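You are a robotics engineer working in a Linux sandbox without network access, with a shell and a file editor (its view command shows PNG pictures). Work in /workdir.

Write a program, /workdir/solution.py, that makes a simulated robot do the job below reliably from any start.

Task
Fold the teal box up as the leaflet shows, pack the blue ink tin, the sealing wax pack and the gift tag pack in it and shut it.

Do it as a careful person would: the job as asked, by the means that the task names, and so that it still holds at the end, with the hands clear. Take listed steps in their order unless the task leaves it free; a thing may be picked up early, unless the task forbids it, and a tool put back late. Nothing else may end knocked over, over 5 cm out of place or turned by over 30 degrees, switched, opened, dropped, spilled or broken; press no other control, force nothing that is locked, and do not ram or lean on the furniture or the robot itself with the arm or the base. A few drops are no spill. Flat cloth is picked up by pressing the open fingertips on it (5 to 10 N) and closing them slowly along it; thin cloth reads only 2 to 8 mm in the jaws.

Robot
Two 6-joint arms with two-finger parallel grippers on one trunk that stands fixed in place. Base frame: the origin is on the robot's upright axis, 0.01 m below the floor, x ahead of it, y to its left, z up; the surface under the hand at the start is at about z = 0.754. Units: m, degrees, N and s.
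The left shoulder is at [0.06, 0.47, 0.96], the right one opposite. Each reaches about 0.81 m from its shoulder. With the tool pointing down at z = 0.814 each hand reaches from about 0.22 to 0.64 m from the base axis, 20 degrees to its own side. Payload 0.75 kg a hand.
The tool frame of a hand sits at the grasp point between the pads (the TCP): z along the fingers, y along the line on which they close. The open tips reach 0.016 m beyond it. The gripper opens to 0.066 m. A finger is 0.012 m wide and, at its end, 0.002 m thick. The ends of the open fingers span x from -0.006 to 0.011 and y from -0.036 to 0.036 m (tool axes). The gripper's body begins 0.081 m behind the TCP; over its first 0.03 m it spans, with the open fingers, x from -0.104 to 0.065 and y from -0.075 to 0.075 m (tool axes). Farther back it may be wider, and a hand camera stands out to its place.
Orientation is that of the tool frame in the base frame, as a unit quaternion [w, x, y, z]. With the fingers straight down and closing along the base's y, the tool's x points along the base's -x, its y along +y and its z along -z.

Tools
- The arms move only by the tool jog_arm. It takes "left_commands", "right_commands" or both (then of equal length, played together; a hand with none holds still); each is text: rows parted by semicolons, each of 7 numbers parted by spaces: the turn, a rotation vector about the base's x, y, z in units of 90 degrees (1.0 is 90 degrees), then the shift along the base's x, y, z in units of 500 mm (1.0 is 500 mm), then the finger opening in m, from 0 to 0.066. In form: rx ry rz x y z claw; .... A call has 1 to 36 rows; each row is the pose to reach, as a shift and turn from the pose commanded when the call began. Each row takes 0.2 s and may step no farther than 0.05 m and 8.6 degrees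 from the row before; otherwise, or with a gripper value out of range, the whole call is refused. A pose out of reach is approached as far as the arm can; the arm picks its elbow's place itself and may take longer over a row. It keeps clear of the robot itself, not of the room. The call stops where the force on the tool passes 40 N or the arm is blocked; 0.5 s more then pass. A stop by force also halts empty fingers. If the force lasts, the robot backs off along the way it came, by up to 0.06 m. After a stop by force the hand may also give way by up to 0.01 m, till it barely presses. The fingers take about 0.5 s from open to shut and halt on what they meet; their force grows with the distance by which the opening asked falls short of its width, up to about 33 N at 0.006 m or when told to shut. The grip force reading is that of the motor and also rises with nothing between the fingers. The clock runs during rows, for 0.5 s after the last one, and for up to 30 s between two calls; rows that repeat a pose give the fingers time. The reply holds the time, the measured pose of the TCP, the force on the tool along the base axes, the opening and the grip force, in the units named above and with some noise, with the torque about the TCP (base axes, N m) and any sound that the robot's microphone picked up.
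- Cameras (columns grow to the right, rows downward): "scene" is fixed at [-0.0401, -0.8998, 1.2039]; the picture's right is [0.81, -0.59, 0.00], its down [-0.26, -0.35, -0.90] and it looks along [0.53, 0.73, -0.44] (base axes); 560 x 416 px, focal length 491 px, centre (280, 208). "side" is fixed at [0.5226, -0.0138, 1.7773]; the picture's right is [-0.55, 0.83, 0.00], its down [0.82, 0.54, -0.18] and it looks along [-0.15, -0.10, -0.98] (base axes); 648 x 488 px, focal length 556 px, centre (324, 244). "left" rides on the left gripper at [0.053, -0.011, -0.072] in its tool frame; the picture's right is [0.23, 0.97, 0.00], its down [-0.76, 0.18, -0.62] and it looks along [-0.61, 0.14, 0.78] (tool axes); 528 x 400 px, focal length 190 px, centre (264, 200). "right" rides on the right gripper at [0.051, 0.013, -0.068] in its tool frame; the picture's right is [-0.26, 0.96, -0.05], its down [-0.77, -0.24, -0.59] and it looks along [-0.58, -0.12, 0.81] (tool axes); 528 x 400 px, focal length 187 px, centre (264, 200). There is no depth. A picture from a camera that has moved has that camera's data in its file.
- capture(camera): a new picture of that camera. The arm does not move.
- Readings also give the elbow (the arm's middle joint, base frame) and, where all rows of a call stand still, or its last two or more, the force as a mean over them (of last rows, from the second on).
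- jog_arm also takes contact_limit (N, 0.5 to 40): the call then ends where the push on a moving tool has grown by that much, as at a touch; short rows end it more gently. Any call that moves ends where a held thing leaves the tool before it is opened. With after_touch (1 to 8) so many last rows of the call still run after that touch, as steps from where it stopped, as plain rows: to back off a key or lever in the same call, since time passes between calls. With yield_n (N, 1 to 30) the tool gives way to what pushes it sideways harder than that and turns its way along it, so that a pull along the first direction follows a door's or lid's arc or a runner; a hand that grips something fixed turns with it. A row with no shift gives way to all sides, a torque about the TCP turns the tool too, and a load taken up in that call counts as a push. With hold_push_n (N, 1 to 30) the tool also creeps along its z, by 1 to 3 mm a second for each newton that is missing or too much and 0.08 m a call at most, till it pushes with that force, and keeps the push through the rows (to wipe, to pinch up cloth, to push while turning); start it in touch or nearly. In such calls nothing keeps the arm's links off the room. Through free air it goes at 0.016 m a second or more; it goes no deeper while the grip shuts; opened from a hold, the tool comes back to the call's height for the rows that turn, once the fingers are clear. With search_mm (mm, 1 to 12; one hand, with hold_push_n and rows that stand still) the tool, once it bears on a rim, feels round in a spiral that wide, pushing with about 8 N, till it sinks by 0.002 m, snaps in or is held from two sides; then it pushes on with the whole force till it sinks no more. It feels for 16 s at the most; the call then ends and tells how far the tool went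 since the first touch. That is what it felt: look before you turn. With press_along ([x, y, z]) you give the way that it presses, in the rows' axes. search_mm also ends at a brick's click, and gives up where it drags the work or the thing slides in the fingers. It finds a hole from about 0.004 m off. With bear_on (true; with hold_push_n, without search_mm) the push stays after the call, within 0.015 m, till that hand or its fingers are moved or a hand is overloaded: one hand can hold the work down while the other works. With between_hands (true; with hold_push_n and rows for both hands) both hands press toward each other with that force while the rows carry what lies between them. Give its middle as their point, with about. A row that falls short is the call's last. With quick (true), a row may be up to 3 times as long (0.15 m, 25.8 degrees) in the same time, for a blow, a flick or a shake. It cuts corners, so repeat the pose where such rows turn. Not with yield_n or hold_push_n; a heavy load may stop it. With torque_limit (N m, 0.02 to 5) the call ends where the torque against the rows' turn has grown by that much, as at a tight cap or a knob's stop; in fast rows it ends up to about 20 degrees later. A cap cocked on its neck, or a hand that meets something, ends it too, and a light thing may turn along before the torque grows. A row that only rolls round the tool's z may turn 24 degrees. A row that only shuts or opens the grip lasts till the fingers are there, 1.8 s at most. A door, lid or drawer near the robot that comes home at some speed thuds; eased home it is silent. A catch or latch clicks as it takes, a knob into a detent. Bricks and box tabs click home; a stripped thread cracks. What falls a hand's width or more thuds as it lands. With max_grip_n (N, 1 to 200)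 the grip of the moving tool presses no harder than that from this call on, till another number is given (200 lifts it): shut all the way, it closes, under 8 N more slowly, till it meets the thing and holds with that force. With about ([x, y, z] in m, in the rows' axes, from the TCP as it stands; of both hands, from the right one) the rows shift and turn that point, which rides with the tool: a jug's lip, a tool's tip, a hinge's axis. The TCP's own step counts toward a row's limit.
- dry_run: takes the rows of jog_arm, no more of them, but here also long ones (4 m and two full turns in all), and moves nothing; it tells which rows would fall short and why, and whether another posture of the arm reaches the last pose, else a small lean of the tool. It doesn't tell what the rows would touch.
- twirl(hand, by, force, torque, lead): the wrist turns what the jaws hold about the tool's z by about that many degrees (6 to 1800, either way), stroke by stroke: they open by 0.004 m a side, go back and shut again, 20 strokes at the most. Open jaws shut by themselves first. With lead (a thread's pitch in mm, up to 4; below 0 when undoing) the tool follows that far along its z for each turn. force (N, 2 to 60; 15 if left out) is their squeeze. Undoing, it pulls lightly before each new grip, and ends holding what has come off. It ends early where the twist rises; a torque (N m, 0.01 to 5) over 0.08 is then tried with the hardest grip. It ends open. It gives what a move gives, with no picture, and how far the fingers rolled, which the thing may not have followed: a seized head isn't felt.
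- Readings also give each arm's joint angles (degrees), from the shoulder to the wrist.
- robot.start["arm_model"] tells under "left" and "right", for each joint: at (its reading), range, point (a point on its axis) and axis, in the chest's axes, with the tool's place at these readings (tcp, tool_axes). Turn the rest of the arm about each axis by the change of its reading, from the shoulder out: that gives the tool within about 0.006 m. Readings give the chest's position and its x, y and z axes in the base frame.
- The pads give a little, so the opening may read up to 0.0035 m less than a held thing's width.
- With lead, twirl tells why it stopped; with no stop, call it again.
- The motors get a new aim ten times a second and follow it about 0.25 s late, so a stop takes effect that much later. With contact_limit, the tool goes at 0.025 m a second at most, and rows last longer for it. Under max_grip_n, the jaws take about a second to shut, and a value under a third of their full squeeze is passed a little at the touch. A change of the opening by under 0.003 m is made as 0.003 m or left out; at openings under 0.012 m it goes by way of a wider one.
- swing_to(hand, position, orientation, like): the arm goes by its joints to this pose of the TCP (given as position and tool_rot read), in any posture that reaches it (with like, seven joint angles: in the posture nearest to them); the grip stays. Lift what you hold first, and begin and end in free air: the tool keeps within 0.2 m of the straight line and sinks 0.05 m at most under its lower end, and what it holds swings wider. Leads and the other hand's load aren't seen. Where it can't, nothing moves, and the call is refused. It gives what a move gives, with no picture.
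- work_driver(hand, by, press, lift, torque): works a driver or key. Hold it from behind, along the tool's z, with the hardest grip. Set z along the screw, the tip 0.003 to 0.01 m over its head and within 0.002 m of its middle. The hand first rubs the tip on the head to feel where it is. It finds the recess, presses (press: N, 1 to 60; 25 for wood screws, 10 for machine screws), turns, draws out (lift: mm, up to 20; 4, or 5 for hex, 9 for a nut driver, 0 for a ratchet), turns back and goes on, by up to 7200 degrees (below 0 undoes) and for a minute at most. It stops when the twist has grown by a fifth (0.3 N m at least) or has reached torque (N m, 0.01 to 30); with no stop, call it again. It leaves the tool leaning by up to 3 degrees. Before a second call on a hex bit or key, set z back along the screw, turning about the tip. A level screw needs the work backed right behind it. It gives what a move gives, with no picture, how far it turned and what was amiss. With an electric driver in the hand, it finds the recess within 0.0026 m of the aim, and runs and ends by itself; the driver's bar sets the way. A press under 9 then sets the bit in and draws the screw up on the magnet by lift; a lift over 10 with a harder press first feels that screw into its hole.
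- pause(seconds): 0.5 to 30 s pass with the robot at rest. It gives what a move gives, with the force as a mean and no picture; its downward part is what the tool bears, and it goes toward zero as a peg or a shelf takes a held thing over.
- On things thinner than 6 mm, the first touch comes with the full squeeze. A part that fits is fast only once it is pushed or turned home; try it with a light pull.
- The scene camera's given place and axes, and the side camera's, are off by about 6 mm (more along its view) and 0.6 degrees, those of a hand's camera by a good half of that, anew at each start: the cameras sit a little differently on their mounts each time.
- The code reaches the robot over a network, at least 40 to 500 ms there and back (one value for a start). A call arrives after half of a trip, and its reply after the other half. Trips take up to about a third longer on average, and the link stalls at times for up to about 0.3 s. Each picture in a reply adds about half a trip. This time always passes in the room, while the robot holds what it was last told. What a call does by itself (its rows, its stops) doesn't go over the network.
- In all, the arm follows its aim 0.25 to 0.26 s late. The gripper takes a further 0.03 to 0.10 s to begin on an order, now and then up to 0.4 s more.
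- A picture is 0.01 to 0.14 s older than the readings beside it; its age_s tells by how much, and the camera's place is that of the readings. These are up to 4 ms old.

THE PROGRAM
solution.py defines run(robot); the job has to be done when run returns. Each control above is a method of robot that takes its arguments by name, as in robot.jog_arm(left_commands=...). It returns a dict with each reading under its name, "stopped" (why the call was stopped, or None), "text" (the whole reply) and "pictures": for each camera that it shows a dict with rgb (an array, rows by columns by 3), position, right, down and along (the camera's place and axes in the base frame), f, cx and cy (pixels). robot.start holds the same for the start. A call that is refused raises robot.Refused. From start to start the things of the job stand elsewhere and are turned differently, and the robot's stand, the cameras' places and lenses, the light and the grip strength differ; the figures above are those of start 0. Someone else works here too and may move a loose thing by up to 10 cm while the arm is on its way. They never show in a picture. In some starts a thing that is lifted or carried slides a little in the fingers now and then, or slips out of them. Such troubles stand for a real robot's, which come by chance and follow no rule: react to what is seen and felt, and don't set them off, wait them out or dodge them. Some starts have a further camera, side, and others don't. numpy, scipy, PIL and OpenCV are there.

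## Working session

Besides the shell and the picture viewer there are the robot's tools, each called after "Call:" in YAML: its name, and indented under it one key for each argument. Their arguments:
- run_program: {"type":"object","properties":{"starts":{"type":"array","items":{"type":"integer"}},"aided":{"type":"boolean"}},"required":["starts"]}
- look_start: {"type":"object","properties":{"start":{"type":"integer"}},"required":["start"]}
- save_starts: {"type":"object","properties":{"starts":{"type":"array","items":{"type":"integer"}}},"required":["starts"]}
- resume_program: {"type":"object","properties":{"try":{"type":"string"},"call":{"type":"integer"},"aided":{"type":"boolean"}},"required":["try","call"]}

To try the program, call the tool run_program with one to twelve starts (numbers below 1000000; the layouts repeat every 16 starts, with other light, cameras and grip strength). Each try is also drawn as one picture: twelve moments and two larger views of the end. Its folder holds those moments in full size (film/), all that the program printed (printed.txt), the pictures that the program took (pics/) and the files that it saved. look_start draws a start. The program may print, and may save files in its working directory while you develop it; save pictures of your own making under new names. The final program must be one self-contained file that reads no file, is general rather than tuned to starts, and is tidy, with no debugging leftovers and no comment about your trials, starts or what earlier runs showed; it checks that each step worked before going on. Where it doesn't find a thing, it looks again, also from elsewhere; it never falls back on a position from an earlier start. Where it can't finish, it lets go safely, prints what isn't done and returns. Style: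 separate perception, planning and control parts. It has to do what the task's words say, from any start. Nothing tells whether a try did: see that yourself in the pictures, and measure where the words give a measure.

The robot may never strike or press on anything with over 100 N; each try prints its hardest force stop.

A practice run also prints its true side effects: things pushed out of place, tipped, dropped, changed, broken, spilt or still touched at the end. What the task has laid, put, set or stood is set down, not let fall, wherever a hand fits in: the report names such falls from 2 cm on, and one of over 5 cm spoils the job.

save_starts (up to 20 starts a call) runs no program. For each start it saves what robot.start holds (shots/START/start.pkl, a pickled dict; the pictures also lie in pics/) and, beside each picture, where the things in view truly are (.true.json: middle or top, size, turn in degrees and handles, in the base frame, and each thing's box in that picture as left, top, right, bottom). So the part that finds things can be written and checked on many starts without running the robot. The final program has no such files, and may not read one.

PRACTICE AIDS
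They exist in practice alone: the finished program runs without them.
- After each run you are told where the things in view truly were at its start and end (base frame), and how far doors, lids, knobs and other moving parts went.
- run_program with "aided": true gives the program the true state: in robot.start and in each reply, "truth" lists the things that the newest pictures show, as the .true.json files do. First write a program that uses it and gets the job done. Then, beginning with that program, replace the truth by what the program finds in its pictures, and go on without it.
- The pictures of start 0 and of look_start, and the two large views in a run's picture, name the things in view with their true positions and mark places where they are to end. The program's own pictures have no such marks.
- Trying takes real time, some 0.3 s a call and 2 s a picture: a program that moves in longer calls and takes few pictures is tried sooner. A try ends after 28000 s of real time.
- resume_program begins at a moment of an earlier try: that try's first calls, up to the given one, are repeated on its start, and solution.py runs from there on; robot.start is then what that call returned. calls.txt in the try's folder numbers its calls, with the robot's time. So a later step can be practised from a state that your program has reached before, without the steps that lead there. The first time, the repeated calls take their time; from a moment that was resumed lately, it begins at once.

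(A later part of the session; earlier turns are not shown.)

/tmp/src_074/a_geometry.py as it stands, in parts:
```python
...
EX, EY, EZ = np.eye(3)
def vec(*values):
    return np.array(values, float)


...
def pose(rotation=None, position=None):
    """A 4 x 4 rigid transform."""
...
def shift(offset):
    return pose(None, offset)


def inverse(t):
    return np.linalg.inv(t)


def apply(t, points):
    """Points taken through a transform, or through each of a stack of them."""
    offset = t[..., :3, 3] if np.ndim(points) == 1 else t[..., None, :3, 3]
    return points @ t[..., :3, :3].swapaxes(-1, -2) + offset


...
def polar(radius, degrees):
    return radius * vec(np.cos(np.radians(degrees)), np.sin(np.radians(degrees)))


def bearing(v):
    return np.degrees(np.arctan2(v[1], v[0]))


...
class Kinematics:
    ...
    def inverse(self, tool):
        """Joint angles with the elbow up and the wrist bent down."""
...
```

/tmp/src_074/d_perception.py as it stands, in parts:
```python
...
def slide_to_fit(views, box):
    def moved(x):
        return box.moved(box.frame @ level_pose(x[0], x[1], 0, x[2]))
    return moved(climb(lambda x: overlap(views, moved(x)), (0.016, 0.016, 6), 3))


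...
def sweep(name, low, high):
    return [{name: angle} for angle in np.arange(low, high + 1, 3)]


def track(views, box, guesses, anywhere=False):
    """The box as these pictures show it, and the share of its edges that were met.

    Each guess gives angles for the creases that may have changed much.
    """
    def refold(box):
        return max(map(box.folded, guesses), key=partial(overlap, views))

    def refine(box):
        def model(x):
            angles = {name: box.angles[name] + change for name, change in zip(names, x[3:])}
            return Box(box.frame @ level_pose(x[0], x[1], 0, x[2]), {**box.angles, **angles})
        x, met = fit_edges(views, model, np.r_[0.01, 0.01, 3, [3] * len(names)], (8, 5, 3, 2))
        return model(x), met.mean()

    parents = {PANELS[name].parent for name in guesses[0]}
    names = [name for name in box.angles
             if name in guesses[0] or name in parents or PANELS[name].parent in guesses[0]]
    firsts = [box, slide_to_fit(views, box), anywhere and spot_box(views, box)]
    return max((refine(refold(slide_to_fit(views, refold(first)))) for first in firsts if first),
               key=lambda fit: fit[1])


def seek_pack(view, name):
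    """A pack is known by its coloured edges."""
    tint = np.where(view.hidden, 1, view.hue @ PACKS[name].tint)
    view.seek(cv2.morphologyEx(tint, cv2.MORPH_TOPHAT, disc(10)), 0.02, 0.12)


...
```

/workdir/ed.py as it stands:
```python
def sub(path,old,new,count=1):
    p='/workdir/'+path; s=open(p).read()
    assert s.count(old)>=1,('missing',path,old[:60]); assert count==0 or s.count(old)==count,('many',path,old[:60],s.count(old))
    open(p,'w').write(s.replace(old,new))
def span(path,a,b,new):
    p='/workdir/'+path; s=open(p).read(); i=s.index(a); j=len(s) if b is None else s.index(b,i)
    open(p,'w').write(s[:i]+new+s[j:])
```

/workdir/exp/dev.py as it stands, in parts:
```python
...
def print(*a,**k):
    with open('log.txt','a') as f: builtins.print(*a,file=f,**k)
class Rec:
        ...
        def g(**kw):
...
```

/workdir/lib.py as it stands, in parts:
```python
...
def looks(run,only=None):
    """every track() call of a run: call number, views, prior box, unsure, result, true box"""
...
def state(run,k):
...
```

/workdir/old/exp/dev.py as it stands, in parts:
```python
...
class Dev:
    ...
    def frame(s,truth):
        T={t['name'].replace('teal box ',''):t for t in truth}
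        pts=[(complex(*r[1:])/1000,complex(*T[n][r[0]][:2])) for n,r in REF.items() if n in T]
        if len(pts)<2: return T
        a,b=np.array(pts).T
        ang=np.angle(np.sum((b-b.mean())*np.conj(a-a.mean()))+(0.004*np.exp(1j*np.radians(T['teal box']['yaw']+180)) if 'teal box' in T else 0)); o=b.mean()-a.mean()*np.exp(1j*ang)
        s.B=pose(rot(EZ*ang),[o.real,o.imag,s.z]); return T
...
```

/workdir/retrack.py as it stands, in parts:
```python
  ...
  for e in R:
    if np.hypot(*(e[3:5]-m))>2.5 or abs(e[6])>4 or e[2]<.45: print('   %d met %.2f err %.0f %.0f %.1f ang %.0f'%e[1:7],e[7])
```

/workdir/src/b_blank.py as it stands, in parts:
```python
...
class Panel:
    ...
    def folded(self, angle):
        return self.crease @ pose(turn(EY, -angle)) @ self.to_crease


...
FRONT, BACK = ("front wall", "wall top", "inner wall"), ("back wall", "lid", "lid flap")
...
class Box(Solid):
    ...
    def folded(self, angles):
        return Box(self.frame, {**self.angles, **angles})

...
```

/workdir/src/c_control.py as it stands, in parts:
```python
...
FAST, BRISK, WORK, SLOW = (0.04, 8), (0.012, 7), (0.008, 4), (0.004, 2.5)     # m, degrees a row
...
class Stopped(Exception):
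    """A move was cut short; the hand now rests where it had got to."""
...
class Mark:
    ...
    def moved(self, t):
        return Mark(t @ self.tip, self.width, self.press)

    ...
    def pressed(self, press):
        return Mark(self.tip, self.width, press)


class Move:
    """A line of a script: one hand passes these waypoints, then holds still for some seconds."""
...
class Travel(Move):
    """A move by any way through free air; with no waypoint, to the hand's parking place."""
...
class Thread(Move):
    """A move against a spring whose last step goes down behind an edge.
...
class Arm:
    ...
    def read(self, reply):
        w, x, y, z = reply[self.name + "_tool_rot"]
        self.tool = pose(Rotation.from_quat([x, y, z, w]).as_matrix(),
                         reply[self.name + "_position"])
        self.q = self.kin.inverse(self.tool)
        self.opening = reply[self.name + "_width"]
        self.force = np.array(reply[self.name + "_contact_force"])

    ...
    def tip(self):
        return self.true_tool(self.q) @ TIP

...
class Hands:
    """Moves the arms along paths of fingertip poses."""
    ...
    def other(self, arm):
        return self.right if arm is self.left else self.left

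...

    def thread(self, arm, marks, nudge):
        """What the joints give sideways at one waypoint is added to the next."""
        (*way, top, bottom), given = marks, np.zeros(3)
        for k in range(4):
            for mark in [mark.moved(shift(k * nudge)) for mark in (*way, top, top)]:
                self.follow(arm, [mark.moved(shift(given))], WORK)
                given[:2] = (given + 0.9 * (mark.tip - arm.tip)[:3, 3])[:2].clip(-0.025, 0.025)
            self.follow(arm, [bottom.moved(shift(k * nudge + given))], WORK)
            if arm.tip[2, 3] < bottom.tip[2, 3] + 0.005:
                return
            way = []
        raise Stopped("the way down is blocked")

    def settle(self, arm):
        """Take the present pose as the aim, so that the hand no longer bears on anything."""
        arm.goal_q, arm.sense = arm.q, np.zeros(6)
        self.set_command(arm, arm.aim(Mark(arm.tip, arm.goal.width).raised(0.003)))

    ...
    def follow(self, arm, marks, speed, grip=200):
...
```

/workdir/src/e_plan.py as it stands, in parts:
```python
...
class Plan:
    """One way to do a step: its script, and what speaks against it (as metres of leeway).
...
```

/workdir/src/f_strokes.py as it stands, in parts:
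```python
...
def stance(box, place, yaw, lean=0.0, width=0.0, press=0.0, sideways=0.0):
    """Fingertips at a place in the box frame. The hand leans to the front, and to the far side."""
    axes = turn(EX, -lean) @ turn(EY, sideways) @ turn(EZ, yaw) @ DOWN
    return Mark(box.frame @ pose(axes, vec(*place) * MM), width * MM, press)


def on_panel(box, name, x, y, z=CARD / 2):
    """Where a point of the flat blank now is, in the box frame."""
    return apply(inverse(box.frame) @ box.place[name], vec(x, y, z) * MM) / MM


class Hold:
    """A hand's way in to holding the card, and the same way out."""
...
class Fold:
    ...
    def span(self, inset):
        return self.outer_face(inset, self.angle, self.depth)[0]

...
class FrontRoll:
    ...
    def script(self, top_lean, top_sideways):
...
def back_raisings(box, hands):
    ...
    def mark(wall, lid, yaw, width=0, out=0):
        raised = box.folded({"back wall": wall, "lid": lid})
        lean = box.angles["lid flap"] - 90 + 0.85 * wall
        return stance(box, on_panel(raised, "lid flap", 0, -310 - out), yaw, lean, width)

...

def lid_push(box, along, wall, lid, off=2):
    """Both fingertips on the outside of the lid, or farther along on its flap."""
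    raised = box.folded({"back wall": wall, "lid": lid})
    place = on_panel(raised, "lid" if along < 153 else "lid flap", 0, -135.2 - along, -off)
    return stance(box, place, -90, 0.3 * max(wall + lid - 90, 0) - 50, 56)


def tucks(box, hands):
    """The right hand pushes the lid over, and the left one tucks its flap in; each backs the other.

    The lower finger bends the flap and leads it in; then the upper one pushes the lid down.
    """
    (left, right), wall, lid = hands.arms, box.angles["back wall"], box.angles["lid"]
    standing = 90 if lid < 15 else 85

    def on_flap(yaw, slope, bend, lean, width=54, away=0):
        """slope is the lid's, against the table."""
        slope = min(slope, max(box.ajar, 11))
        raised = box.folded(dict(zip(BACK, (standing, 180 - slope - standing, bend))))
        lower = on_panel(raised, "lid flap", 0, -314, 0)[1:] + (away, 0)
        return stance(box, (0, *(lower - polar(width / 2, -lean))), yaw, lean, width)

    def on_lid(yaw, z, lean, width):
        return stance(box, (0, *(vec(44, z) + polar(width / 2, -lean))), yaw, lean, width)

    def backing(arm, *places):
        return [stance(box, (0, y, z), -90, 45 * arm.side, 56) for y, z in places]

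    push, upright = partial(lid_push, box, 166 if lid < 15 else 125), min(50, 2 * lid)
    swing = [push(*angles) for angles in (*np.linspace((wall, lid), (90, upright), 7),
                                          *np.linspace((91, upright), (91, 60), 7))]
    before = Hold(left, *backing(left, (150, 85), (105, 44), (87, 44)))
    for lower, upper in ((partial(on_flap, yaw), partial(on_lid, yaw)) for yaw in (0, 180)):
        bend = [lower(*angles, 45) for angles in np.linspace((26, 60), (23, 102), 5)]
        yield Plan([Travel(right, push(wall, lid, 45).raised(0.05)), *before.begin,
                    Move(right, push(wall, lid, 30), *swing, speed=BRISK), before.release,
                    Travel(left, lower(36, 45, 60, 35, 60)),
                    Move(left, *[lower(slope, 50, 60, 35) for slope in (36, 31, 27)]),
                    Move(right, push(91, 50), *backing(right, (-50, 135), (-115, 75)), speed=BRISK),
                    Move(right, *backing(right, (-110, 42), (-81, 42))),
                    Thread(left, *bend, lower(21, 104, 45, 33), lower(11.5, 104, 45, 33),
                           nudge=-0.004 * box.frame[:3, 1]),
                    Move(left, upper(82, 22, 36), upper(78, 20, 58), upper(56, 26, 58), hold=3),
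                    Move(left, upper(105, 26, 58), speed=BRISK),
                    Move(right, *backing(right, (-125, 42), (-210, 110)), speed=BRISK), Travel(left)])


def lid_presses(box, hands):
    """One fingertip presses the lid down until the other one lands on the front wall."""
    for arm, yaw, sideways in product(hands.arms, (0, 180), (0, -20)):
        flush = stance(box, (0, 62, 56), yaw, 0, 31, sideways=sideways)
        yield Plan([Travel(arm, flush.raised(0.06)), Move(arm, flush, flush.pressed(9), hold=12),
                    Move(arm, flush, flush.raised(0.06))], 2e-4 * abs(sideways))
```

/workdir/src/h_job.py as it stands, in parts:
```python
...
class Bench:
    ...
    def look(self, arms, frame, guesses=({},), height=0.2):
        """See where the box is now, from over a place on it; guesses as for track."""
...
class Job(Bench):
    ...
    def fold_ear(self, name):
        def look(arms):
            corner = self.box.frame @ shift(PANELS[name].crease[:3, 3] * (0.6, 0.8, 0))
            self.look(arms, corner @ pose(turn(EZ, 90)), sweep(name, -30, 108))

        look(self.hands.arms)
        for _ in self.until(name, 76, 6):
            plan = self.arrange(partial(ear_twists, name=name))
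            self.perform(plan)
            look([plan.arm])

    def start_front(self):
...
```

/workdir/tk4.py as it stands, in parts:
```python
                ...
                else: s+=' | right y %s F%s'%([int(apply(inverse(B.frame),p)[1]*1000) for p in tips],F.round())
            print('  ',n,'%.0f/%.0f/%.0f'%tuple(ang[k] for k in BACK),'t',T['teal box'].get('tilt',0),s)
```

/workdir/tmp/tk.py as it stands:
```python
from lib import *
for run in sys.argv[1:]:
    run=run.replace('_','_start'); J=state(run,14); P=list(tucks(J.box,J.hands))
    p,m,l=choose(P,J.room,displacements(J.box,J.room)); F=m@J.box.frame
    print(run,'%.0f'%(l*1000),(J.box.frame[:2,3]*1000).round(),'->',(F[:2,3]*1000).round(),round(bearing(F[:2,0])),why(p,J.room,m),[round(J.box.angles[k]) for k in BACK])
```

```bash
cd /workdir && for r in runs/07[346]_start*; do echo -n "${r#runs/}: "; sed -n "/== fold the lid's flap/,/MARK/p" $r/log.txt | grep -E ' met |!' | sed -E 's/.* met ([0-9.]+) .*err (-?[0-9]+) (-?[0-9]+) .*LF ([0-9/-]+).*/\4(\1,\3)/; s/.*! [0-9]+ stopped in row ([0-9]+).*(limit at [0-9]+|left the).*/!r\1 \2/' | tr '\n' ' '; echo; done; for r in runs/07[346]_start*; do echo -n "${r#runs/}: "; grep -E '== fold the .* ear' $r/log.txt | sed -E 's/.* met ([0-9.]+) .* ([FN][FB]E [0-9/-]+).*/\2/' | tr '\n' ' '; echo; done
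```

```text
073_start10: 
073_start12: 
073_start13: 19/17(0.83,0) 27/25(0.78,-0) !r12 left the 35/33(0.82,-0) 50/49(0.80,0) 
073_start14: 16/16(0.68,-1) 24/24(0.77,-0) !r12 left the 41/38(0.82,-1) 48/46(0.79,-0) 
073_start15: 0/0(0.78,6) 2/1(0.77,6) !r13 left the    ! 528 stopped (right hand): the held thing left the tool 10/12(0.70,6) 24/24(0.71,6) 42/44(0.77,8) 47/50(0.65,8) 
073_start2: 8/8(0.76,-5) 21/20(0.74,-5) 34/34(0.72,-4) 50/49(0.77,-4) 
073_start4: 17/16(0.73,-1) 25/21(0.74,-2) 36/34(0.76,-1) 50/48(0.75,-0) 
073_start6: 20/16(0.76,4) !r12 left the 37/32(0.76,4) 49/46(0.75,4) 
073_start9: 19/17(0.71,2) 26/25(0.68,2) 37/34(0.67,1) 47/46(0.64,2) 
074_start19: 16/10(0.66,-2) !r11 limit at 43 11/10(0.76,-1) 23/21(0.64,-1) 40/37(0.74,-1) 49/49(0.74,-1) 
074_start21: -0/0(0.85,4) 17/16(0.76,4) 27/25(0.80,3) 50/47(0.79,3) 
074_start23: 7/7(0.86,2) 21/20(0.83,2) 37/35(0.81,2) 49/47(0.77,2) 
074_start24: 19/18(0.81,0) 29/27(0.75,0) 46/43(0.74,0) 
074_start26: 17/16(0.77,-0) 29/25(0.76,-1) 39/36(0.81,-1) 49/46(0.78,-1) 
074_start27: 12/12(0.85,2) 22/22(0.82,2) 43/42(0.82,2) 
074_start28: 
074_start29:   505 met 0.67 moved 2 -2 -0 err 1 -0 -0.8 2/4(0.88,-1) 18/19(0.89,-0) 28/28(0.87,-0) 42/40(0.84,-0) 51/50(0.78,-0) 
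074_start30: 
074_start31: 16/18(0.72,7) 31/29(0.74,6) 45/46(0.79,7) 
076_start32: !r3 left the 17/16(0.81,2) 27/26(0.82,2) !r3 left the 40/37(0.79,2) 51/48(0.80,2) 
076_start33: 
076_start35: 12/12(0.81,-1) 25/24(0.80,-1) !r12 left the 34/32(0.78,-1) 45/44(0.76,-1) 
076_start37: 7/9(0.80,3) !r3 left the 22/23(0.79,4) 36/35(0.74,4) 50/50(0.77,4) 
076_start39: 11/12(0.77,3) !r3 left the 25/25(0.78,3) 37/36(0.77,3)   599 met 0.69 moved -1 -1 -0 err 0 3 0.1 48/47(0.76,3) 
076_start40: 0/1(0.86,1) !r3 left the 17/16(0.73,1) 28/26(0.70,0) !r2 left the 38/35(0.80,0)   610 met 0.73 moved -1 -1 -0 err 1 1 -0.2 51/49(0.77,1) 
076_start42: 17/15(0.81,-1) 41/24(0.63,-5) !r10 limit at 42 37/24(0.60,-4) 47/31(0.53,-6) 59/31(0.53,-13) 
076_start43: 11/12(0.84,2) 24/24(0.78,2) !r12 left the 34/34(0.85,2) 51/49(0.79,1) 
076_start44: !r2 left the 15/18(0.76,4) 26/27(0.75,4) !r1 left the 33/34(0.71,4) 42/41(0.69,4) 
076_start46: 8/7(0.78,0) !r3 left the 26/22(0.73,-1) !r12 left the 38/34(0.69,-1) 47/46(0.77,0) 
076_start47:   590 met 0.77 moved 0 1 0 err -1 6 0.7 10/12(0.67,7) !r3 left the 25/25(0.78,7)   624 met 0.73 moved -3 1 1 err -1 6 0.6 34/34(0.63,7)   642 met 0.75 moved -2 -1 0 err -1 5 0.6 48/46(0.65,7) 
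073_start10: 
073_start12: 
073_start13: == fold the far back ear in:  [r18 14]  243 glimpse 0.67 moved 0 -1 0 err -2 -0 -0.4 FFE 1/-13 FBE -3/-11 == fold the near back ear in:  [r26 25]  258 glimpse 0.67 moved 1 0 0 err -2 2 -0.4 == fold the far front ear in:  [r27 8]  274 glimpse 0.65 moved 1 -0 0 err -2 1 -0.4 FFE 1/-13 NFE 1/-8 == fold the near front ear in:  [r21 13]  289 glimpse 0.72 moved -0 -0 0 err -3 1 -0.3 NFE 1/-8 
073_start14: == fold the far back ear in:  [r16 25]  178 glimpse 0.54 moved 0 -0 0 err 5 1 0.2 FFE -2/-18 FBE -5/-18 NBE 0/-18 == fold the near back ear in:  [r24 23]  194 glimpse 0.67 moved -2 1 0 err 4 2 0.2 NFE -1/-18 NBE 0/-18 == fold the far front ear in:  [r28 9]  229 glimpse 0.60 moved 1 -0 -0 err 6 1 -0.1 FFE -2/-18 NFE -1/-13 == fold the near front ear in:  [l8 25 -> 345 -100 0] [r12 25]  244 glimpse 0.63 moved 1 -1 0 err 6 1 -0.5 NFE -1/-13 
073_start15: == fold the far back ear in:  [r22 22]  206 glimpse 0.52 moved 1 -0 -0 err 0 6 0.7 FFE -1/-13 FBE -0/-14 == fold the near back ear in:  [r16 17 -> 380 -160 -20] [r13 25]  222 glimpse 0.95 moved -0 -0 0 err -0 7 0.8 FFE -1/-13 == fold the far front ear in:  [r27 8]  248 glimpse 0.75 moved 1 1 -0 err 1 7 0.5 FFE -1/-13 == fold the near front ear in:  [l8 13 -> 330 -140 -5] [r12 25]  263 glimpse 0.65 moved 1 -0 0 err 1 6 0.8 
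073_start2: == fold the far back ear in:  [r20 25]  189 glimpse 0.62 moved 0 0 0 err -1 -5 -0.2 FFE -4/-11 FBE -0/-12 NBE -0/-11 == fold the near back ear in:  [r24 25 -> 410 -160 -15] [r13 25]  205 glimpse 0.64 moved -1 1 0 err -1 -4 -0.3 NBE -0/-11 == fold the far front ear in:  [r28 25 -> 365 -180 -10] [r18 25]  229 glimpse 0.78 moved 1 -0 -0 err -0 -4 -0.3 == fold the near front ear in:  [l8 14 -> 325 -140 -5] [r12 25]  253 glimpse 0.62 moved 0 0 0 err -1 -3 0.1 
073_start4: == fold the far back ear in:  [r16 25]  175 glimpse 0.58 moved -1 3 0 err -3 3 -0.2 FFE -1/-14 FBE 1/-14 == fold the near back ear in:  [r24 25]  191 glimpse 0.70 moved -2 0 0 err -4 0 0.3 == fold the far front ear in:  [r28 12]  207 glimpse 0.66 moved 1 0 -0 err -2 0 0.0 FFE -1/-14 == fold the near front ear in:  [l0 22 -> 375 -100 -5] [r13 25]  223 glimpse 0.75 moved -1 0 0 err -3 0 0.4 
073_start6: == fold the far back ear in:  [r16 25 -> 410 -220 15] [r13 25]  181 glimpse 0.94 moved 0 0 -0 err -0 6 0.5 FFE -1/-25 FBE 0/-25 == fold the near back ear in:  [r24 25]  221 glimpse 0.73 moved -0 -0 0 err -1 6 0.8 == fold the far front ear in:  [r30 23]  237 glimpse 0.66 moved 1 -0 -0 err 0 6 0.4 FFE -1/-25 == fold the near front ear in:  [r21 15]  267 glimpse 0.67 moved -1 -0 -0 err -1 5 0.2 
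073_start9: == fold the far back ear in:  [r16 25]  205 glimpse 0.58 moved -0 1 0 err -0 4 0.2 FBE -0/-11 NBE 1/-18 == fold the near back ear in:  [r24 25]  221 glimpse 0.68 moved -1 -0 0 err -1 3 0.1 NFE -1/-18 NBE 1/-18 == fold the far front ear in:  [l8 25 -> 315 -60 5] [r18 25]  252 glimpse 0.65 moved 1 -1 -0 err 1 3 0.0 == fold the near front ear in:  [l8 25 -> 350 -80 -0] [r12 25]  278 glimpse 0.83 moved -1 1 0 err 1 4 0.0 NFE -1/-13 
074_start19: FBE -11/-10 NBE -0/0 FFE -11/-10 NFE -1/-0 
074_start21: FBE -8/-7 NBE -7/-6 FFE -7/-6 NFE -8/-6 
074_start23: NBE -0/-21 NBE -20/-21 NFE 1/-21 NFE -21/-21 
074_start24: NBE -0/-8 NBE -8/-8 FFE -33/-31 NFE -2/-8 
074_start26: NBE 1/-19 NBE -19/-19 NFE -0/-19 NFE -19/-19 
074_start27: FBE -0/-0 NBE -7/-5 FFE -0/1 NFE -6/-5 
074_start28: FBE -12/-11 NBE -4/-3 FFE -12/-11 NFE -5/-3 
074_start29: FBE -13/-13 NBE -7/-6 FFE -14/-13 NFE -6/-6 
074_start30: 
074_start31: FBE -15/-13 NBE -5/-4 FFE -11/-13 NFE -4/-4 
076_start32: FBE -12/-12 NBE -1/-0 FFE -4/-3 NFE -0/-0 
076_start33: FBE -12/-12 NBE -6/-5 FFE -10/-9 NFE 96/-5 
076_start35: NBE -1/-21 NBE -21/-21 NFE -0/-21 NFE -15/-16 
076_start37: NBE -1/-8 NBE -9/-8 FFE -4/-3 NFE -10/-8 
076_start39: NBE -0/-21 NBE -22/-21 NFE -4/-21 NFE -21/-21 
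076_start40: NBE -0/-22 NBE -21/-22 NFE -0/-22 NFE -22/-22 
076_start42: FBE -11/-10 NBE 0/0 FFE -6/-6 NFE -1/0 
076_start43: NBE -2/-9 NBE -10/-9 FFE -2/-0 NFE -8/-9 
076_start44: FBE -11/-11 NBE -8/-7 NFE -0/-7 NFE -8/-7 
076_start46: FBE -2/-1 NBE -6/-6 FFE -2/-1 NFE -8/-6 
076_start47: NBE -1/-9 NBE -10/-9 FFE -3/-3 NFE -10/-9 
```

```bash
cd /workdir && cp -r src /tmp/src_076 && ./py - <<'E'
from ed import *
span('src/f_strokes.py','def lid_push(box','def lid_presses','''def tucks(box, hands):
    """The right hand pushes the lid over, and the left one tucks its flap in; each backs the other.

    While the upper finger keeps the lid down, the lower one bends the flap and leads it in.
    """
    (left, right), wall, lid = hands.arms, box.angles["back wall"], box.angles["lid"]

    def push(wall, lid, off=2):
        place = on_panel(box.folded({"back wall": wall, "lid": lid}), "lid flap", 0, -301, -off)
        return stance(box, place, -90, 0.3 * max(wall + lid - 90, 0) - 50, 56)

    def on_flap(yaw, slope, bend, radius, lean, width=50, away=0):
        """The lower fingertip at that radius from the flap's crease; slope is the lid's."""
        raised = box.folded(dict(zip(BACK, (90, 90 - slope, bend))))
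        lower = on_panel(raised, "lid flap", 0, -288.2 - radius, 0)[1:] + (away, 0)
        return stance(box, (0, *(lower - polar(width / 2, -lean))), yaw, lean, width)

    def on_lid(yaw, z, lean, width):
        return stance(box, (0, *(vec(42, z) + polar(width / 2, -lean))), yaw, lean, width)

    def backing(arm, *places):
        return [stance(box, (0, y, z), -90, 45 * arm.side, 56) for y, z in places]

    before = Hold(left, *backing(left, (150, 85), (105, 44), (87, 44)))
    swing = [push(*angles) for angles in (*np.linspace((wall, lid), (90, 2 * lid), 7),
                                          *np.linspace((91, 2 * lid), (91, 60), 7))]
    if lid < 20:
        over, slopes = [push(wall, lid, 45).raised(0.05), push(wall, lid, 30), *swing], (36, 31, 27)
        behind = [push(91, 50), *backing(right, (-50, 135), (-115, 75), (-110, 42))]
    else:      # the wings rest on the ears, and a push on the lid would tip the box
        over = backing(right, (-230, 100), (-150, 32), (-115, 32), (-100, 40), (-85, 42))
        behind, slopes = [], np.linspace(min(105 - lid, box.ajar + 12), 27, 8)
    for lower, upper in ((partial(on_flap, yaw), partial(on_lid, yaw)) for yaw in (0, 180)):
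        catch = [lower(slope, 50, 26, min(60, 96 - slope), 35) for slope in slopes]
        bend = [lower(*state) for state in np.linspace((27, 58, 30, 8), (23, 104, 30, 18), 6)]
        yield Plan([Travel(right, over[0]), *before.begin, Move(right, *over[1:], speed=BRISK),
                    before.release, Travel(left, catch[0].moved(shift(0.06 * box.frame[:3, 1]))),
                    Move(left, *catch), Move(right, *behind, *backing(right, (-85, 42)), speed=BRISK),
                    Move(left, lower(27, 50, 26, 10), lower(27, 50, 26, 6, away=11)),
                    Move(right, *backing(right, (-81, 42))),
                    Thread(left, *bend, lower(21, 104, 29, 19), lower(11.5, 104, 26, 24),
                           nudge=-0.004 * box.frame[:3, 1]),
                    Move(left, upper(82, 20, 52), upper(78, 20, 60), upper(56, 26, 60), hold=3),
                    Move(left, upper(105, 26, 60), speed=BRISK),
                    Move(right, *backing(right, (-125, 42), (-210, 110)), speed=BRISK), Travel(left)])


''')
sub('src/f_strokes.py','''lean = box.angles["lid flap"] - 90 + 0.85 * wall''','''lean = np.clip(box.angles["lid flap"], 42, 55) - 90 + 0.85 * wall''')
span('src/c_control.py','    def thread(self','    def settle','''    def thread(self, arm, marks, nudge):
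        """What the joints of both arms give sideways at one waypoint is added to the next."""
        (*way, top, bottom), given = marks, np.zeros(3)
        backer, rest = self.other(arm), self.other(arm).tip
        for k in range(4):
            for mark in [mark.moved(shift(k * nudge)) for mark in (*way, top, top)]:
                self.follow(arm, [mark.moved(shift(given))], WORK)
                lacking = (mark.tip - arm.tip + backer.tip - rest)[:2, 3]
                given[:2] = (given[:2] + 0.8 * lacking).clip(-0.025, 0.025)
            self.follow(arm, [bottom.moved(shift(k * nudge + given))], WORK)
            if arm.tip[2, 3] < bottom.tip[2, 3] + 0.005:
                return
            way = []
        raise Stopped("the way down is blocked")

''')
sub('src/h_job.py','''        def look(arms):
            corner''','''        def look(arms, most):
            corner''')
sub('src/h_job.py','sweep(name, -30, 108))','sweep(name, -30, most))')
sub('src/h_job.py','look(self.hands.arms)\n','look(self.hands.arms, 30)\n')
sub('src/h_job.py','look([plan.arm])\n','look([plan.arm], 108)\n')
E
cat > tmp/tv.py <<'E'
from lib import *
J=state('076_start32',14)
for ang in ({},{'back wall':48,'lid':50},{'back wall':47,'lid':33}):
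    b=J.box.folded(ang); p=list(tucks(b,J.hands))[0]; print(ang,'limit',p.limit*1000)
    for mv in p.script[6:13] if not ang else p.script[6:7]:
      if mv.arm.name=='left':
        for m in mv.marks:
            t=sorted([apply(inverse(b.frame)@m.tip,s*EY*m.width/2)[1:]*1000 for s in (1,-1)],key=lambda p:-p[0]); u=t[1]-(-81.6,55.1); s=bearing(u)-np.degrees(1.5/np.linalg.norm(u)); l=t[0]-(-81.6,55.1)
            print(type(mv).__name__,t[0].round(),t[1].round(),'guard slope %.1f upper along %.0f lower along %.0f depth %.0f'%(s,np.linalg.norm(u)-153,l@polar(1,s)-153,-l@polar(1,s+90)))
E
./py tmp/tv.py; ./py tmp/tk.py 076_32 076_35 076_37 076_39 076_40 076_43 076_44 076_46 076_47 074_26 074_29 073_2 073_4 073_6 073_9
```

```text
{} limit 8.435166437053592
Move [ 68. 140.] [ 50. 171.] guard slope 40.7 upper along 22 lower along 16 depth 33
Move [ 75. 127.] [ 57. 157.] guard slope 35.8 upper along 19 lower along 16 depth 33
Move [ 79. 116.] [ 62. 146.] guard slope 31.9 upper along 17 lower along 16 depth 33
Move [ 79. 116.] [ 30. 124.] guard slope 31.2 upper along -22 lower along 16 depth 31
Move [ 90. 116.] [ 41. 121.] guard slope 27.7 upper along -14 lower along 27 depth 26
Thread [ 81. 110.] [ 32. 117.] guard slope 28.1 upper along -24 lower along 17 depth 28
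Thread [ 79. 104.] [ 30. 113.] guard slope 26.6 upper along -27 lower along 13 depth 28
Thread [77. 98.] [ 28. 109.] guard slope 25.4 upper along -31 lower along 8 depth 29
Thread [73. 93.] [ 25. 105.] guard slope 24.6 upper along -35 lower along 4 depth 30
Thread [70. 89.] [ 22. 103.] guard slope 24.0 upper along -39 lower along -1 depth 31
Thread [65. 85.] [ 18. 101.] guard slope 24.0 upper along -43 lower along -6 depth 32
Thread [66. 81.] [19. 98.] guard slope 22.1 upper along -44 lower along -6 depth 31
Thread [69. 60.] [23. 80.] guard slope 12.5 upper along -45 lower along -5 depth 28
Move [91. 64.] [42. 82.] guard slope 11.6 upper along -27 lower along 18 depth 26
Move [98. 57.] [42. 78.] guard slope 9.8 upper along -27 lower along 25 depth 28
Move [96. 30.] [42. 56.] guard slope -0.3 upper along -29 lower along 25 depth 25
Move [96. 79.] [ 42. 105.] guard slope 21.3 upper along -20 lower along 21 depth 43
{'back wall': 48, 'lid': 50} limit 25.0
Move [ 32. 184.] [  6. 207.] guard slope 59.7 upper along 22 lower along 16 depth 33
Move [ 41. 176.] [ 16. 201.] guard slope 55.7 upper along 22 lower along 16 depth 33
Move [ 49. 167.] [ 26. 194.] guard slope 51.7 upper along 22 lower along 16 depth 33
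Move [ 56. 158.] [ 35. 186.] guard slope 47.7 upper along 22 lower along 16 depth 33
Move [ 63. 148.] [ 44. 177.] guard slope 43.7 upper along 22 lower along 16 depth 33
Move [ 69. 138.] [ 52. 168.] guard slope 39.7 upper along 22 lower along 16 depth 33
Move [ 75. 127.] [ 57. 157.] guard slope 35.8 upper along 19 lower along 16 depth 33
Move [ 79. 116.] [ 62. 146.] guard slope 31.9 upper along 17 lower along 16 depth 33
{'back wall': 47, 'lid': 33} limit 25.0
Move [-11. 212.] [-43. 226.] guard slope 76.7 upper along 22 lower along 16 depth 33
Move [  6. 203.] [-24. 221.] guard slope 70.3 upper along 22 lower along 16 depth 33
Move [ 22. 192.] [ -6. 213.] guard slope 63.8 upper along 22 lower along 16 depth 33
Move [ 37. 180.] [ 12. 204.] guard slope 57.4 upper along 22 lower along 16 depth 33
Move [ 50. 166.] [ 28. 192.] guard slope 51.0 upper along 22 lower along 16 depth 33
Move [ 62. 150.] [ 42. 179.] guard slope 44.6 upper along 22 lower along 16 depth 33
Move [ 71. 133.] [ 54. 164.] guard slope 38.2 upper along 21 lower along 16 depth 33
Move [ 79. 116.] [ 62. 146.] guard slope 31.9 upper along 17 lower along 16 depth 33
076_start32 8 [372. -98.] -> [360. -80.] -5 27 l move 8 reach (hands 8) [42, 2, 25]
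076_start35 8 [349. -38.] -> [349. -38.] 16 20 l move 2 wrist (hands 8) [41, 1, 25]
076_start37 7 [325. -59.] -> [335. -40.] 10 27 l move 2 wrist (hands 7) [40, 1, 44]
076_start39 8 [385. -81.] -> [385. -81.] -5 13 l move 8 reach (hands 8) [42, 0, 42]
076_start40 7 [389. -43.] -> [380. -60.] -10 26 l move 8 reach (hands 7) [41, 1, 43]
076_start43 7 [282. -96.] -> [ 285. -120.] 0 25 l move 2 wrist (hands 7) [41, 3, 44]
076_start44 8 [429.  19.] -> [429.  19.] 4 14 r move 3 reach (hands 8) [42, 0, 25]
076_start46 8 [368. -11.] -> [368. -11.] 10 38 l move 2 wrist (hands 8) [41, 1, 25]
076_start47 8 [311. -61.] -> [311. -61.] 0 35 l move 2 wrist (hands 8) [42, 1, 25]
074_start26 7 [ 318. -120.] -> [ 325. -120.] -10 7 r move 0 sh (hands 8) [39, 2, 25]
074_start29 7 [329. -78.] -> [329. -78.] 16 12 l move 2 wrist (hands 7) [39, 2, 45]
073_start2 8 [371. -42.] -> [385. -40.] 15 25 l move 2 wrist (hands 8) [42, 2, 25]
073_start4 8 [476. -23.] -> [445. -20.] 10 26 r move 3 reach (hands 8) [43, 1, 25]
073_start6 7 [372. -41.] -> [375. -40.] 10 25 l move 2 wrist (hands 7) [42, -1, 44]
073_start9 7 [371. -42.] -> [380. -20.] 15 27 l move 2 wrist (hands 7) [39, 2, 45]
```

```bash
cd /workdir && ./py - <<'E'
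from ed import *
span('src/f_strokes.py','    def on_lid(yaw','    def backing(','')
sub('src/f_strokes.py','''    for lower, upper in ((partial(on_flap, yaw), partial(on_lid, yaw)) for yaw in (0, 180)):
''','''    for yaw in (0, 180):
        lower, flush = partial(on_flap, yaw), stance(box, (0, 51, 56), yaw, 0, 55)
''')
sub('src/f_strokes.py','''                    Move(left, upper(82, 20, 52), upper(78, 20, 60), upper(56, 26, 60), hold=3),
                    Move(left, upper(105, 26, 60), speed=BRISK),
''','''                    Move(left, flush, flush.pressed(6), hold=3),
                    Move(left, flush, flush.raised(0.05), speed=BRISK),
''')
E
./py tmp/tk.py 076_32 076_35 076_37 076_39 076_40 076_43 076_44 076_46 076_47 074_26 074_29 073_2 073_4 073_6 073_9
cat > tmp/rt.py <<'E'
from lib import *
import lib,inspect
src=open('src/d_perception.py').read(); src=src[src.index('def track('):src.index('def seek_pack')]
V={'old':src,'spread':src.replace('[3] * len(names)','[8 if name in guesses[0] else 3 for name in names]'),
 'first':src.replace('slide_to_fit(views, box), any','slide_to_fit(views, box.folded(guesses[0])), any')}
F={}
for k,s in V.items(): g=dict(vars(lib)); exec(s,g); F[k]=g['track']
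for a in sys.argv[1:]:
  run,ns=a.split(':')
  for n,views,old,unsure,new,true in looks(run.replace('_','_start'),[int(x) for x in ns.split(',')]):
    print(n,[apply(inverse(true.frame),v.pose[:3,3]).round(3) for v in views])
    for k,f in list(F.items())+[('truth',lambda v,o,u:track(v,true,[{k:true.angles[k] for k in u[0]}]))]:
        b,met=f(views,old,unsure); e=inverse(true.frame)@b.frame
        print('   ',k,'met %.2f err %.0f %.0f %.1f'%(met,*(e[:2,3]*1000),bearing(e[:2,0])),['%.0f/%.0f'%(b.angles[k],true.angles[k]) for k in unsure[0]])
E
./py tmp/rt.py 076_42:571,592
```

```text
076_start32 8 [372. -98.] -> [355. -40.] -5 37 l move 12 reach (hands 8) [42, 2, 25]
076_start35 8 [349. -38.] -> [349. -38.] 16 20 l move 2 wrist (hands 8) [41, 1, 25]
076_start37 7 [325. -59.] -> [335. -40.] 10 27 l move 2 wrist (hands 7) [40, 1, 44]
076_start39 -6 [385. -81.] -> [380. -80.] 0 -6 l move 12 reach (hands 8) [42, 0, 42]
076_start40 7 [389. -43.] -> [375. -40.] -15 19 l move 12 reach (hands 7) [41, 1, 43]
076_start43 7 [282. -96.] -> [ 280. -100.] 0 25 l move 12 reach (hands 7) [41, 3, 44]
076_start44 8 [429.  19.] -> [429.  19.] 4 14 r move 3 reach (hands 8) [42, 0, 25]
076_start46 8 [368. -11.] -> [368. -11.] 10 38 l move 2 wrist (hands 8) [41, 1, 25]
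076_start47 8 [311. -61.] -> [311. -61.] 0 35 l move 2 wrist (hands 8) [42, 1, 25]
074_start26 -10 [ 318. -120.] -> [ 320. -120.] 0 -10 l move 12 reach (hands 8) [39, 2, 25]
074_start29 7 [329. -78.] -> [329. -78.] 16 12 l move 2 wrist (hands 7) [39, 2, 45]
073_start2 8 [371. -42.] -> [385. -40.] 15 25 l move 2 wrist (hands 8) [42, 2, 25]
073_start4 8 [476. -23.] -> [420. -20.] 15 25 l move 12 reach (hands 8) [43, 1, 25]
073_start6 7 [372. -41.] -> [375. -40.] 10 25 l move 2 wrist (hands 7) [42, -1, 44]
073_start9 7 [371. -42.] -> [380. -20.] 15 27 l move 2 wrist (hands 7) [39, 2, 45]
571 [array([-0.05, -0.38,  0.19]), array([-0.05, -0.21,  0.2 ])]
    old met 0.63 err -6 -5 0.3 ['41/24']
    spread met 0.83 err -3 -1 -0.0 ['27/24']
    first met 0.84 err -3 0 -0.2 ['24/24']
    truth met 0.82 err -3 -0 -0.2 ['26/24']
592 [array([-0.05, -0.39,  0.19]), array([-0.05, -0.22,  0.19])]
    old met 0.53 err -7 -6 0.5 ['47/31']
    spread met 0.80 err -3 -1 -0.1 ['33/31']
    first met 0.80 err -3 -1 -0.0 ['34/31']
    truth met 0.80 err -3 -0 -0.1 ['32/31']
```

```bash
cd /workdir && ./py - <<'E'
from ed import *
sub('src/f_strokes.py','''    for yaw in (0, 180):
        lower, flush = partial(on_flap, yaw), stance(box, (0, 51, 56), yaw, 0, 55)
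''','''    for yaw, sideways in product((0, 180), (0, -15)):
        hand = partial(stance, box, yaw=yaw, sideways=sideways)
        lower, flush = partial(on_flap, hand), hand((0, 51, 56), width=55)
''')
sub('src/f_strokes.py','def on_flap(yaw,','def on_flap(hand,')
sub('src/f_strokes.py','return stance(box, (0, *(lower - polar(width / 2, -lean))), yaw, lean, width)','return hand((0, *(lower - polar(width / 2, -lean))), lean=lean, width=width)')
sub('src/f_strokes.py','(-210, 110)), speed=BRISK), Travel(left)])','(-210, 110)), speed=BRISK), Travel(left)],\n                   -6e-4 * sideways)')
E
./py tmp/tk.py 076_32 076_39 076_40 074_26 073_4
cat > tmp/rt2.py <<'E'
from lib import *
import lib,inspect
src=open('src/d_perception.py').read(); src=src[src.index('def track('):src.index('def seek_pack')]
s1=src.replace('[3] * len(names)','[7 if name in guesses[0] else 3 for name in names]')
V={'spread':s1,'both':s1.replace('slide_to_fit(views, box), any','slide_to_fit(views, box.folded(guesses[0])), any')}
F={}
for k,s in V.items(): g=dict(vars(lib)); exec(s,g); F[k]=g['track']
R=[]
for run in sys.argv[1:]:
  for n,views,old,unsure,new,true in looks(run.replace('_','_start')):
    if len(views)!=2 or not unsure[0]: continue
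    res=[new]+[f(views,old,unsure)[0] for f in F.values()]
    e=[max([b.angles[k]-true.angles[k] for k in unsure[0] if k!='lid flap' or len(unsure[0])==1],key=abs) for b in res]; R.append(e)
    if np.ptp(np.abs(e))>3 or np.abs(e).max()>8: print(run,n,list(unsure[0])[0],np.round(e),flush=True)
print(np.percentile(np.abs(R),[50,90,97],axis=0))
E
(OMP_NUM_THREADS=1 ./py tmp/rt2.py 076_42 076_39 074_29 > tmp/o1 &  OMP_NUM_THREADS=1 ./py tmp/rt2.py 076_44 076_35 074_21 > tmp/o2; wait); cat tmp/o1 tmp/o2
```

```text
076_start32 8 [372. -98.] -> [355. -40.] -5 37 l move 12 reach (hands 8) [42, 2, 25]
076_start39 5 [385. -81.] -> [385. -81.] -5 21 l move 12 reach (hands 5) [42, 0, 42]
076_start40 7 [389. -43.] -> [375. -40.] -15 19 l move 12 reach (hands 7) [41, 1, 43]
074_start26 5 [ 318. -120.] -> [ 330. -120.] -10 12 r move 0 sh (hands 5) [39, 2, 25]
073_start4 8 [476. -23.] -> [420. -20.] 15 25 l move 12 reach (hands 8) [43, 1, 25]
076_42 571 lid flap [16.  3.  1.]
076_42 583 lid flap [13.  3.  2.]
076_42 592 lid flap [17.  3.  2.]
076_42 596 lid flap [28.  3.  3.]
076_39 413 front wall [5. 8. 8.]
074_29 715 back wall [10.  0.  0.]
[[ 0.78  0.83  0.83]
 [ 2.55  2.68  2.49]
 [10.91  3.33  3.28]]
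076_35 771 back wall [-8.  0.  0.]
076_35 775 back wall [-9.  1.  1.]
076_35 921 back wall [36. 37. 37.]
076_35 925 back wall [37. 41. 41.]
074_21 105 far side [ -0.  -0. -19.]
074_21 444 front wall [-11. -11.   2.]
[[0.91 1.04 1.05]
 [3.56 2.99 2.99]
 [8.48 6.58 6.58]]
```

```bash
cd /workdir && ./py - <<'E'
from ed import *
sub('src/d_perception.py','''np.r_[0.01, 0.01, 3, [3] * len(names)], (8, 5, 3, 2))''','''np.r_[0.01, 0.01, 3, unsure], (8, 5, 3, 2))''')
sub('src/d_perception.py','''    firsts = [box, slide''','''    unsure = [7 if name in guesses[0] else 3 for name in names]
    firsts = [box, slide''')
E
W=150 ./seg 076 35 shut | grep -E ' met |!|tilt' | cut -c1-110; cat mk; ./mk a; ./sum 076 -m | head -3
```

```text
 771 met 0.54 moved -2 2 0 err -2 -2 -0.1 BW 54/48 lid 39/48 LF 61/45
 775 met 0.55 moved -1 2 0 err -2 -2 -0.0 BW 55/48 lid 39/48 LF 62/45
 ! 781 stopped in row 24 (right hand): the force on the tool passed its limit at 40 N 
 791 met 0.82 moved 24 4 0 err -1 -1 -0.1 BW 53/52 lid 49/50 LF 63/45
 828 met 0.75 moved 18 1 0 err -1 -2 -0.2 BW 50/50 lid 50/50 LF 43/44
 ! 834 stopped in row 27 (right hand): the force on the tool passed its limit at 40 N 
 844 met 0.82 moved 41 18 2 err 0 3 -0.2 BW 48/52 lid 58/53 LF 42/44
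 884 met 0.69 moved 27 1 0 err 0 -2 0.1 BW 49/50 lid 51/50 LF 43/44
 921 met 0.20 moved 14 18 -3 err 0 -60 -0.4 BW 88/52 lid 78/52 LF 90/19
 925 met 0.24 moved 13 3 -3 err 0 -76 -0.5 BW 90/52 lid 77/52 LF 90/19
 939 met 0.17 moved 15 102 -2 err -2 23 -0.0 BW 43/52 lid 55/52 LF 27/19
 943 met 0.68 moved 3 -26 0 err 1 -2 -0.2 BW 55/52 lid 51/52 LF 17/19
 957 met 0.87 moved 3 4 0 err 0 0 0.0 BW 51/52 lid 55/52 LF 16/19
 964 lid=58 | box 17 13 2 tilt 18 | r e 18 5 66 w56 g0 F -12 -20 27
 966 lid=56 WT=91 IW=88 fwing=85 nwing=85 BW=70 | box 17 14 2 tilt 16 | l e -1 -1 1 w55 g0 F 6 -2 -4
 994 met 0.80 moved 17 40 0 err 0 1 -0.4 BW 49/52 lid 57/52 LF 20/9
 1008 met 0.84 moved 1 3 1 err -1 3 -0.1 BW 47/52 lid 57/52 LF 19/9
 1015 lid=58 nwing=87 | box 22 16 2 tilt 17 | r e 22 2 65 w57 g0 F -11 -21 26
 1017 nwing=85 fwing=87 BW=70 | box 22 16 2 tilt 15 | l e 1 0 -1 w56 g0 F 4 -2 -4
 1045 met 0.80 moved 16 47 -2 err 1 -2 0.1 BW 50/50 lid 54/50 LF 44/7 nwing 86/93 NBE 90/106
#!/bin/bash
cd /workdir; cat src/*.py exp/dev.py exp/$1.py > solution.py; python3 -m py_compile solution.py
076_start32 fb:0 @51|s:12+1s L5 !2 @186|fbe:1+1s @215|nbe:1 @235|ffe:1 @254|nfe:1+1s @283|sfw:1 @302|lfw:1+1s @386|lw:12+4s !2 @548|lf:4 !2 @595|bw:1+1s @619|pbit:1 @644|pswp:1+1s @681|pgtp:2 @756|sl:8+3s !7 => the lid doesn't stay shut 1517.4
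076_start33 fb:0 @49|s:11+3s L-26 !1 @193|fbe:1 @213|nbe:1 @233|ffe:1+1s @262|nfe:0 @268|sfw:6+3s !4 => the front wall doesn't stay folded 608.0
076_start35 fb:0 @50|s:11+2s L-43 !6 @194|fbe:1+1s @224|nbe:1 @244|ffe:1+1s @274|nfe:1+1s @305|sfw:1 @324|lfw:1+1s !1 @410|lw:11+1s L7 !3 @540|lf:4 !1 @583|bw:1+1s @607|pbit:1 !2 @676|pswp:1+1s @710|pgtp:1 @733|sl:8+2s !2 => the lid doesn't stay shut 1485.4
```

Call:
resume_program:
  try: "074_start24"
  call: 661
  aided: true

```text
start 24: the program ran to its end; ended at 1513 s after 57 calls; force stops 0; side effects: none; picture: runs/077_start24/film.png
truly, at the start (base frame, m): teal box middle [0.396, -0.152, 0.744], turned -171.0 degrees; blue ink tin middle [0.536, 0.102, 0.756], turned 77.0 degrees; teal box inside top [0.397, -0.153, 0.746], turned -171.0 degrees; sealing wax pack middle [0.481, 0.188, 0.756], turned -142.0 degrees; gift tag pack middle [0.46, 0.256, 0.756], turned 52.0 degrees; teal box front wall middle [0.379, -0.045, 0.744], turned to -0.0 degrees (shut 90.0, open 0.0); teal box right front ear middle [0.26, -0.065, 0.744], turned to -0.0 degrees (shut 90.0, open 0.0); teal box right side middle [0.277, -0.171, 0.744], turned to 0.0 degrees (shut 90.0, open 0.0); teal box wall top middle [0.375, -0.015, 0.744], turned to -0.0 degrees (shut 90.0, open 0.0); teal box inner wall middle [0.37, 0.014, 0.744], turned to -0.0 degrees (shut 90.0, open 0.0); picking tray middle [0.485, 0.175, 0.749], turned 26.0 degrees; teal box back wall middle [0.413, -0.259, 0.744], turned to -0.0 degrees (shut 90.0, open 0.0); teal box right back ear middle [0.294, -0.277, 0.744], turned to 0.0 degrees (shut 90.0, open 0.0); teal box left front ear middle [0.498, -0.026, 0.744], turned to -0.0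 degrees (shut 90.0, open 0.0); teal box left side middle [0.515, -0.133, 0.744], turned to 0.0 degrees (shut 90.0, open 0.0); teal box left back ear middle [0.532, -0.239, 0.744], turned to 0.0 degrees (shut 90.0, open 0.0)
truly, at the end (base frame, m): teal box middle [0.375, -0.033, 0.744], turned 165.0 degrees; blue ink tin middle [0.347, -0.006, 0.755], turned 74.0 degrees; teal box inside top [0.374, -0.035, 0.746], turned 165.0 degrees; sealing wax pack middle [0.368, -0.084, 0.755], turned 162.0 degrees; gift tag pack middle [0.412, -0.031, 0.755], turned 74.0 degrees; teal box back wall middle [0.353, -0.113, 0.771], turned to 87.6 degrees (shut 90.0, open 0.0); teal box left back ear middle [0.416, -0.126, 0.771], turned to 89.5 degrees (shut 90.0, open 0.0); teal box right back ear middle [0.291, -0.091, 0.771], turned to 89.7 degrees (shut 90.0, open 0.0); picking tray middle [0.491, 0.181, 0.749], turned 29.0 degrees; teal box lid middle [0.373, -0.04, 0.797], turned to 92.3 degrees (shut 90.0, open 0.0); teal box wall top middle [0.395, 0.043, 0.797], turned to 90.3 degrees (shut 90.0, open 0.0); teal box left lid wing middle [0.458, -0.06, 0.777], turned to 96.1 degrees (shut 90.0, open 0.0); lotion bottle middle [0.685, 0.329, 0.829], turned -127.0 degrees; teal box inner wall middle [0.394, 0.039, 0.771], turned to 88.9 degrees (shut 90.0, open 0.0); teal box lid flap middle [0.393, 0.035, 0.775], turned to 87.4 degrees (shut 90.0, open 0.0)
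truly, parts that move: teal box front wall turns from 90 (shut) to 0 (open) degrees: -0 at the start, -0 to 89.5 on the way, 89.5 at the end; teal box right front ear turns from 90 (shut) to 0 (open) degrees: -0 at the start, -0 to 89.6 on the way, 89.6 at the end; teal box right side turns from 90 (shut) to 0 (open) degrees: 0 at the start, 0 to 90 on the way, 89.7 at the end; teal box wall top turns from 90 (shut) to 0 (open) degrees: -0 at the start, -0 to 90.4 on the way, 90.3 at the end; teal box inner wall turns from 90 (shut) to 0 (open) degrees: -0 at the start, -0 to 88.9 on the way, 88.9 at the end; teal box back wall turns from 90 (shut) to 0 (open) degrees: -0 at the start, -0 to 90.5 on the way, 87.6 at the end; teal box right back ear turns from 90 (shut) to 0 (open) degrees: 0 at the start, 0 to 91.1 on the way, 89.7 at the end; teal box left front ear turns from 90 (shut) to 0 (open) degrees: -0 at the start, -0 to 89.6 on the way, 89.6 at the end
shut the lid |  | r e 1 1 -1 w56 g0 F 4 4 -4
  716 met 0.78 moved 1 5 0 err 1 2 0.2 BW 89/88 lid 91/92 LF 90/87
MARK call 717 t 1510.1
```

```bash
cd /workdir && ./py tk4.py 077_24:688-710 | cut -c1-120; cat > exp/b.py <<'E'
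VERBOSE={'shut'}; SNAP={'shut'}
_thread=Hands.thread; cnt=[0]
def thread(self,arm,marks,nudge):
    cnt[0]+=1
    if cnt[0]==1: raise Stopped('test')
    _thread(self,arm,[m.moved(shift(-nudge*(3 if cnt[0]==2 else 0))) for m in marks],nudge)
Hands.thread=thread
E
./mk b
```

```text
077_24:688-710
   689 90/64/48 t 0  lower [ 81. 114.] r26 off1 upper 16 off18 w35 F[ 0. -1.  2.] | right y [-84, -84] F[-4. -5.  3.]
   691 90/61/48 t 0  lower [ 91. 116.] r40 off-0 upper -16 off-0 w51 F[-8.  7.  0.] | right y [-84, -84] F[-3. -5.  3.]
   693 90/61/50 t 0  lower [ 90. 116.] r39 off-0 upper -17 off-0 w51 F[-8.  6. -0.] | right y [-84, -84] F[-3. -7.  2.]
   695 90/60/63 t 0  lower [ 83. 112.] r36 off0 upper -25 off-0 w52 F[-2.  2.  3.] | right y [-84, -84] F[-3. -6.  2.]
   696 90/63/65 t 0  lower [ 83. 105.] r35 off0 upper -27 off-0 w52 F[ 9. -5. -0.] | right y [-84, -84] F[-3. -6.  2.]
   697 90/63/72 t 0  lower [ 80. 100.] r34 off0 upper -30 off-0 w52 F[ 9. -4.  0.] | right y [-84, -84] F[-4. -7.  4.]
   698 90/64/83 t 0  lower [76. 95.] r33 off1 upper -35 off-0 w52 F[ 9. -3.  0.] | right y [-85, -84] F[-2. -7.  3.]
   699 90/64/94 t 0  lower [70. 92.] r33 off1 upper -40 off1 w52 F[ 6. -2.  1.] | right y [-85, -84] F[-2. -7.  2.]
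   700 90/66/103 t 0  lower [67. 87.] r33 off1 upper -45 off1 w52 F[ 8. -3.  0.] | right y [-85, -84] F[-2. -7.  3.]
   701 90/68/104 t 0  lower [67. 82.] r33 off1 upper -46 off1 w52 F[ 8. -2. -1.] | right y [-85, -84] F[-2. -8.  1.]
   702 90/68/105 t 0  lower [66. 81.] r33 off1 upper -46 off1 w52 F[10. -2. -1.] | right y [-85, -85] F[-3. -7.  3.]
   703 90/77/112 t 0  lower [64. 60.] r31 off1 upper -50 off-0 w49 F[ 6. -1.  2.] | right y [-85, -84] F[-3. -7.  3.]
   705 90/90/91 t 0  lower [78. 56.] r-1 off4 upper -52 off-1 w56 F[-3.  4.  9.] | right y [-84, -84] F[-3. -6.  3.]
   706 90/90/91 t 0  lower [78. 56.] r-1 off4 upper -52 off-1 w56 F[-3.  3.  9.] | right y [-84, -84] F[-2. -7.  3.]
   708 90/90/90 t 0  lower [ 18. 105.] r-50 off-55 upper 5 off49 w56 F[ 1. -0. -2.] | right y [-85, -84] F[-3. -5.  3.]
   710 88/92/87 t 0  lower [ 18. 106.] r-53 off-50 upper 7 off49 w56 F[ 2. -1. -3.] | right y [-212, -212] F[ 4.  4. -4.
```

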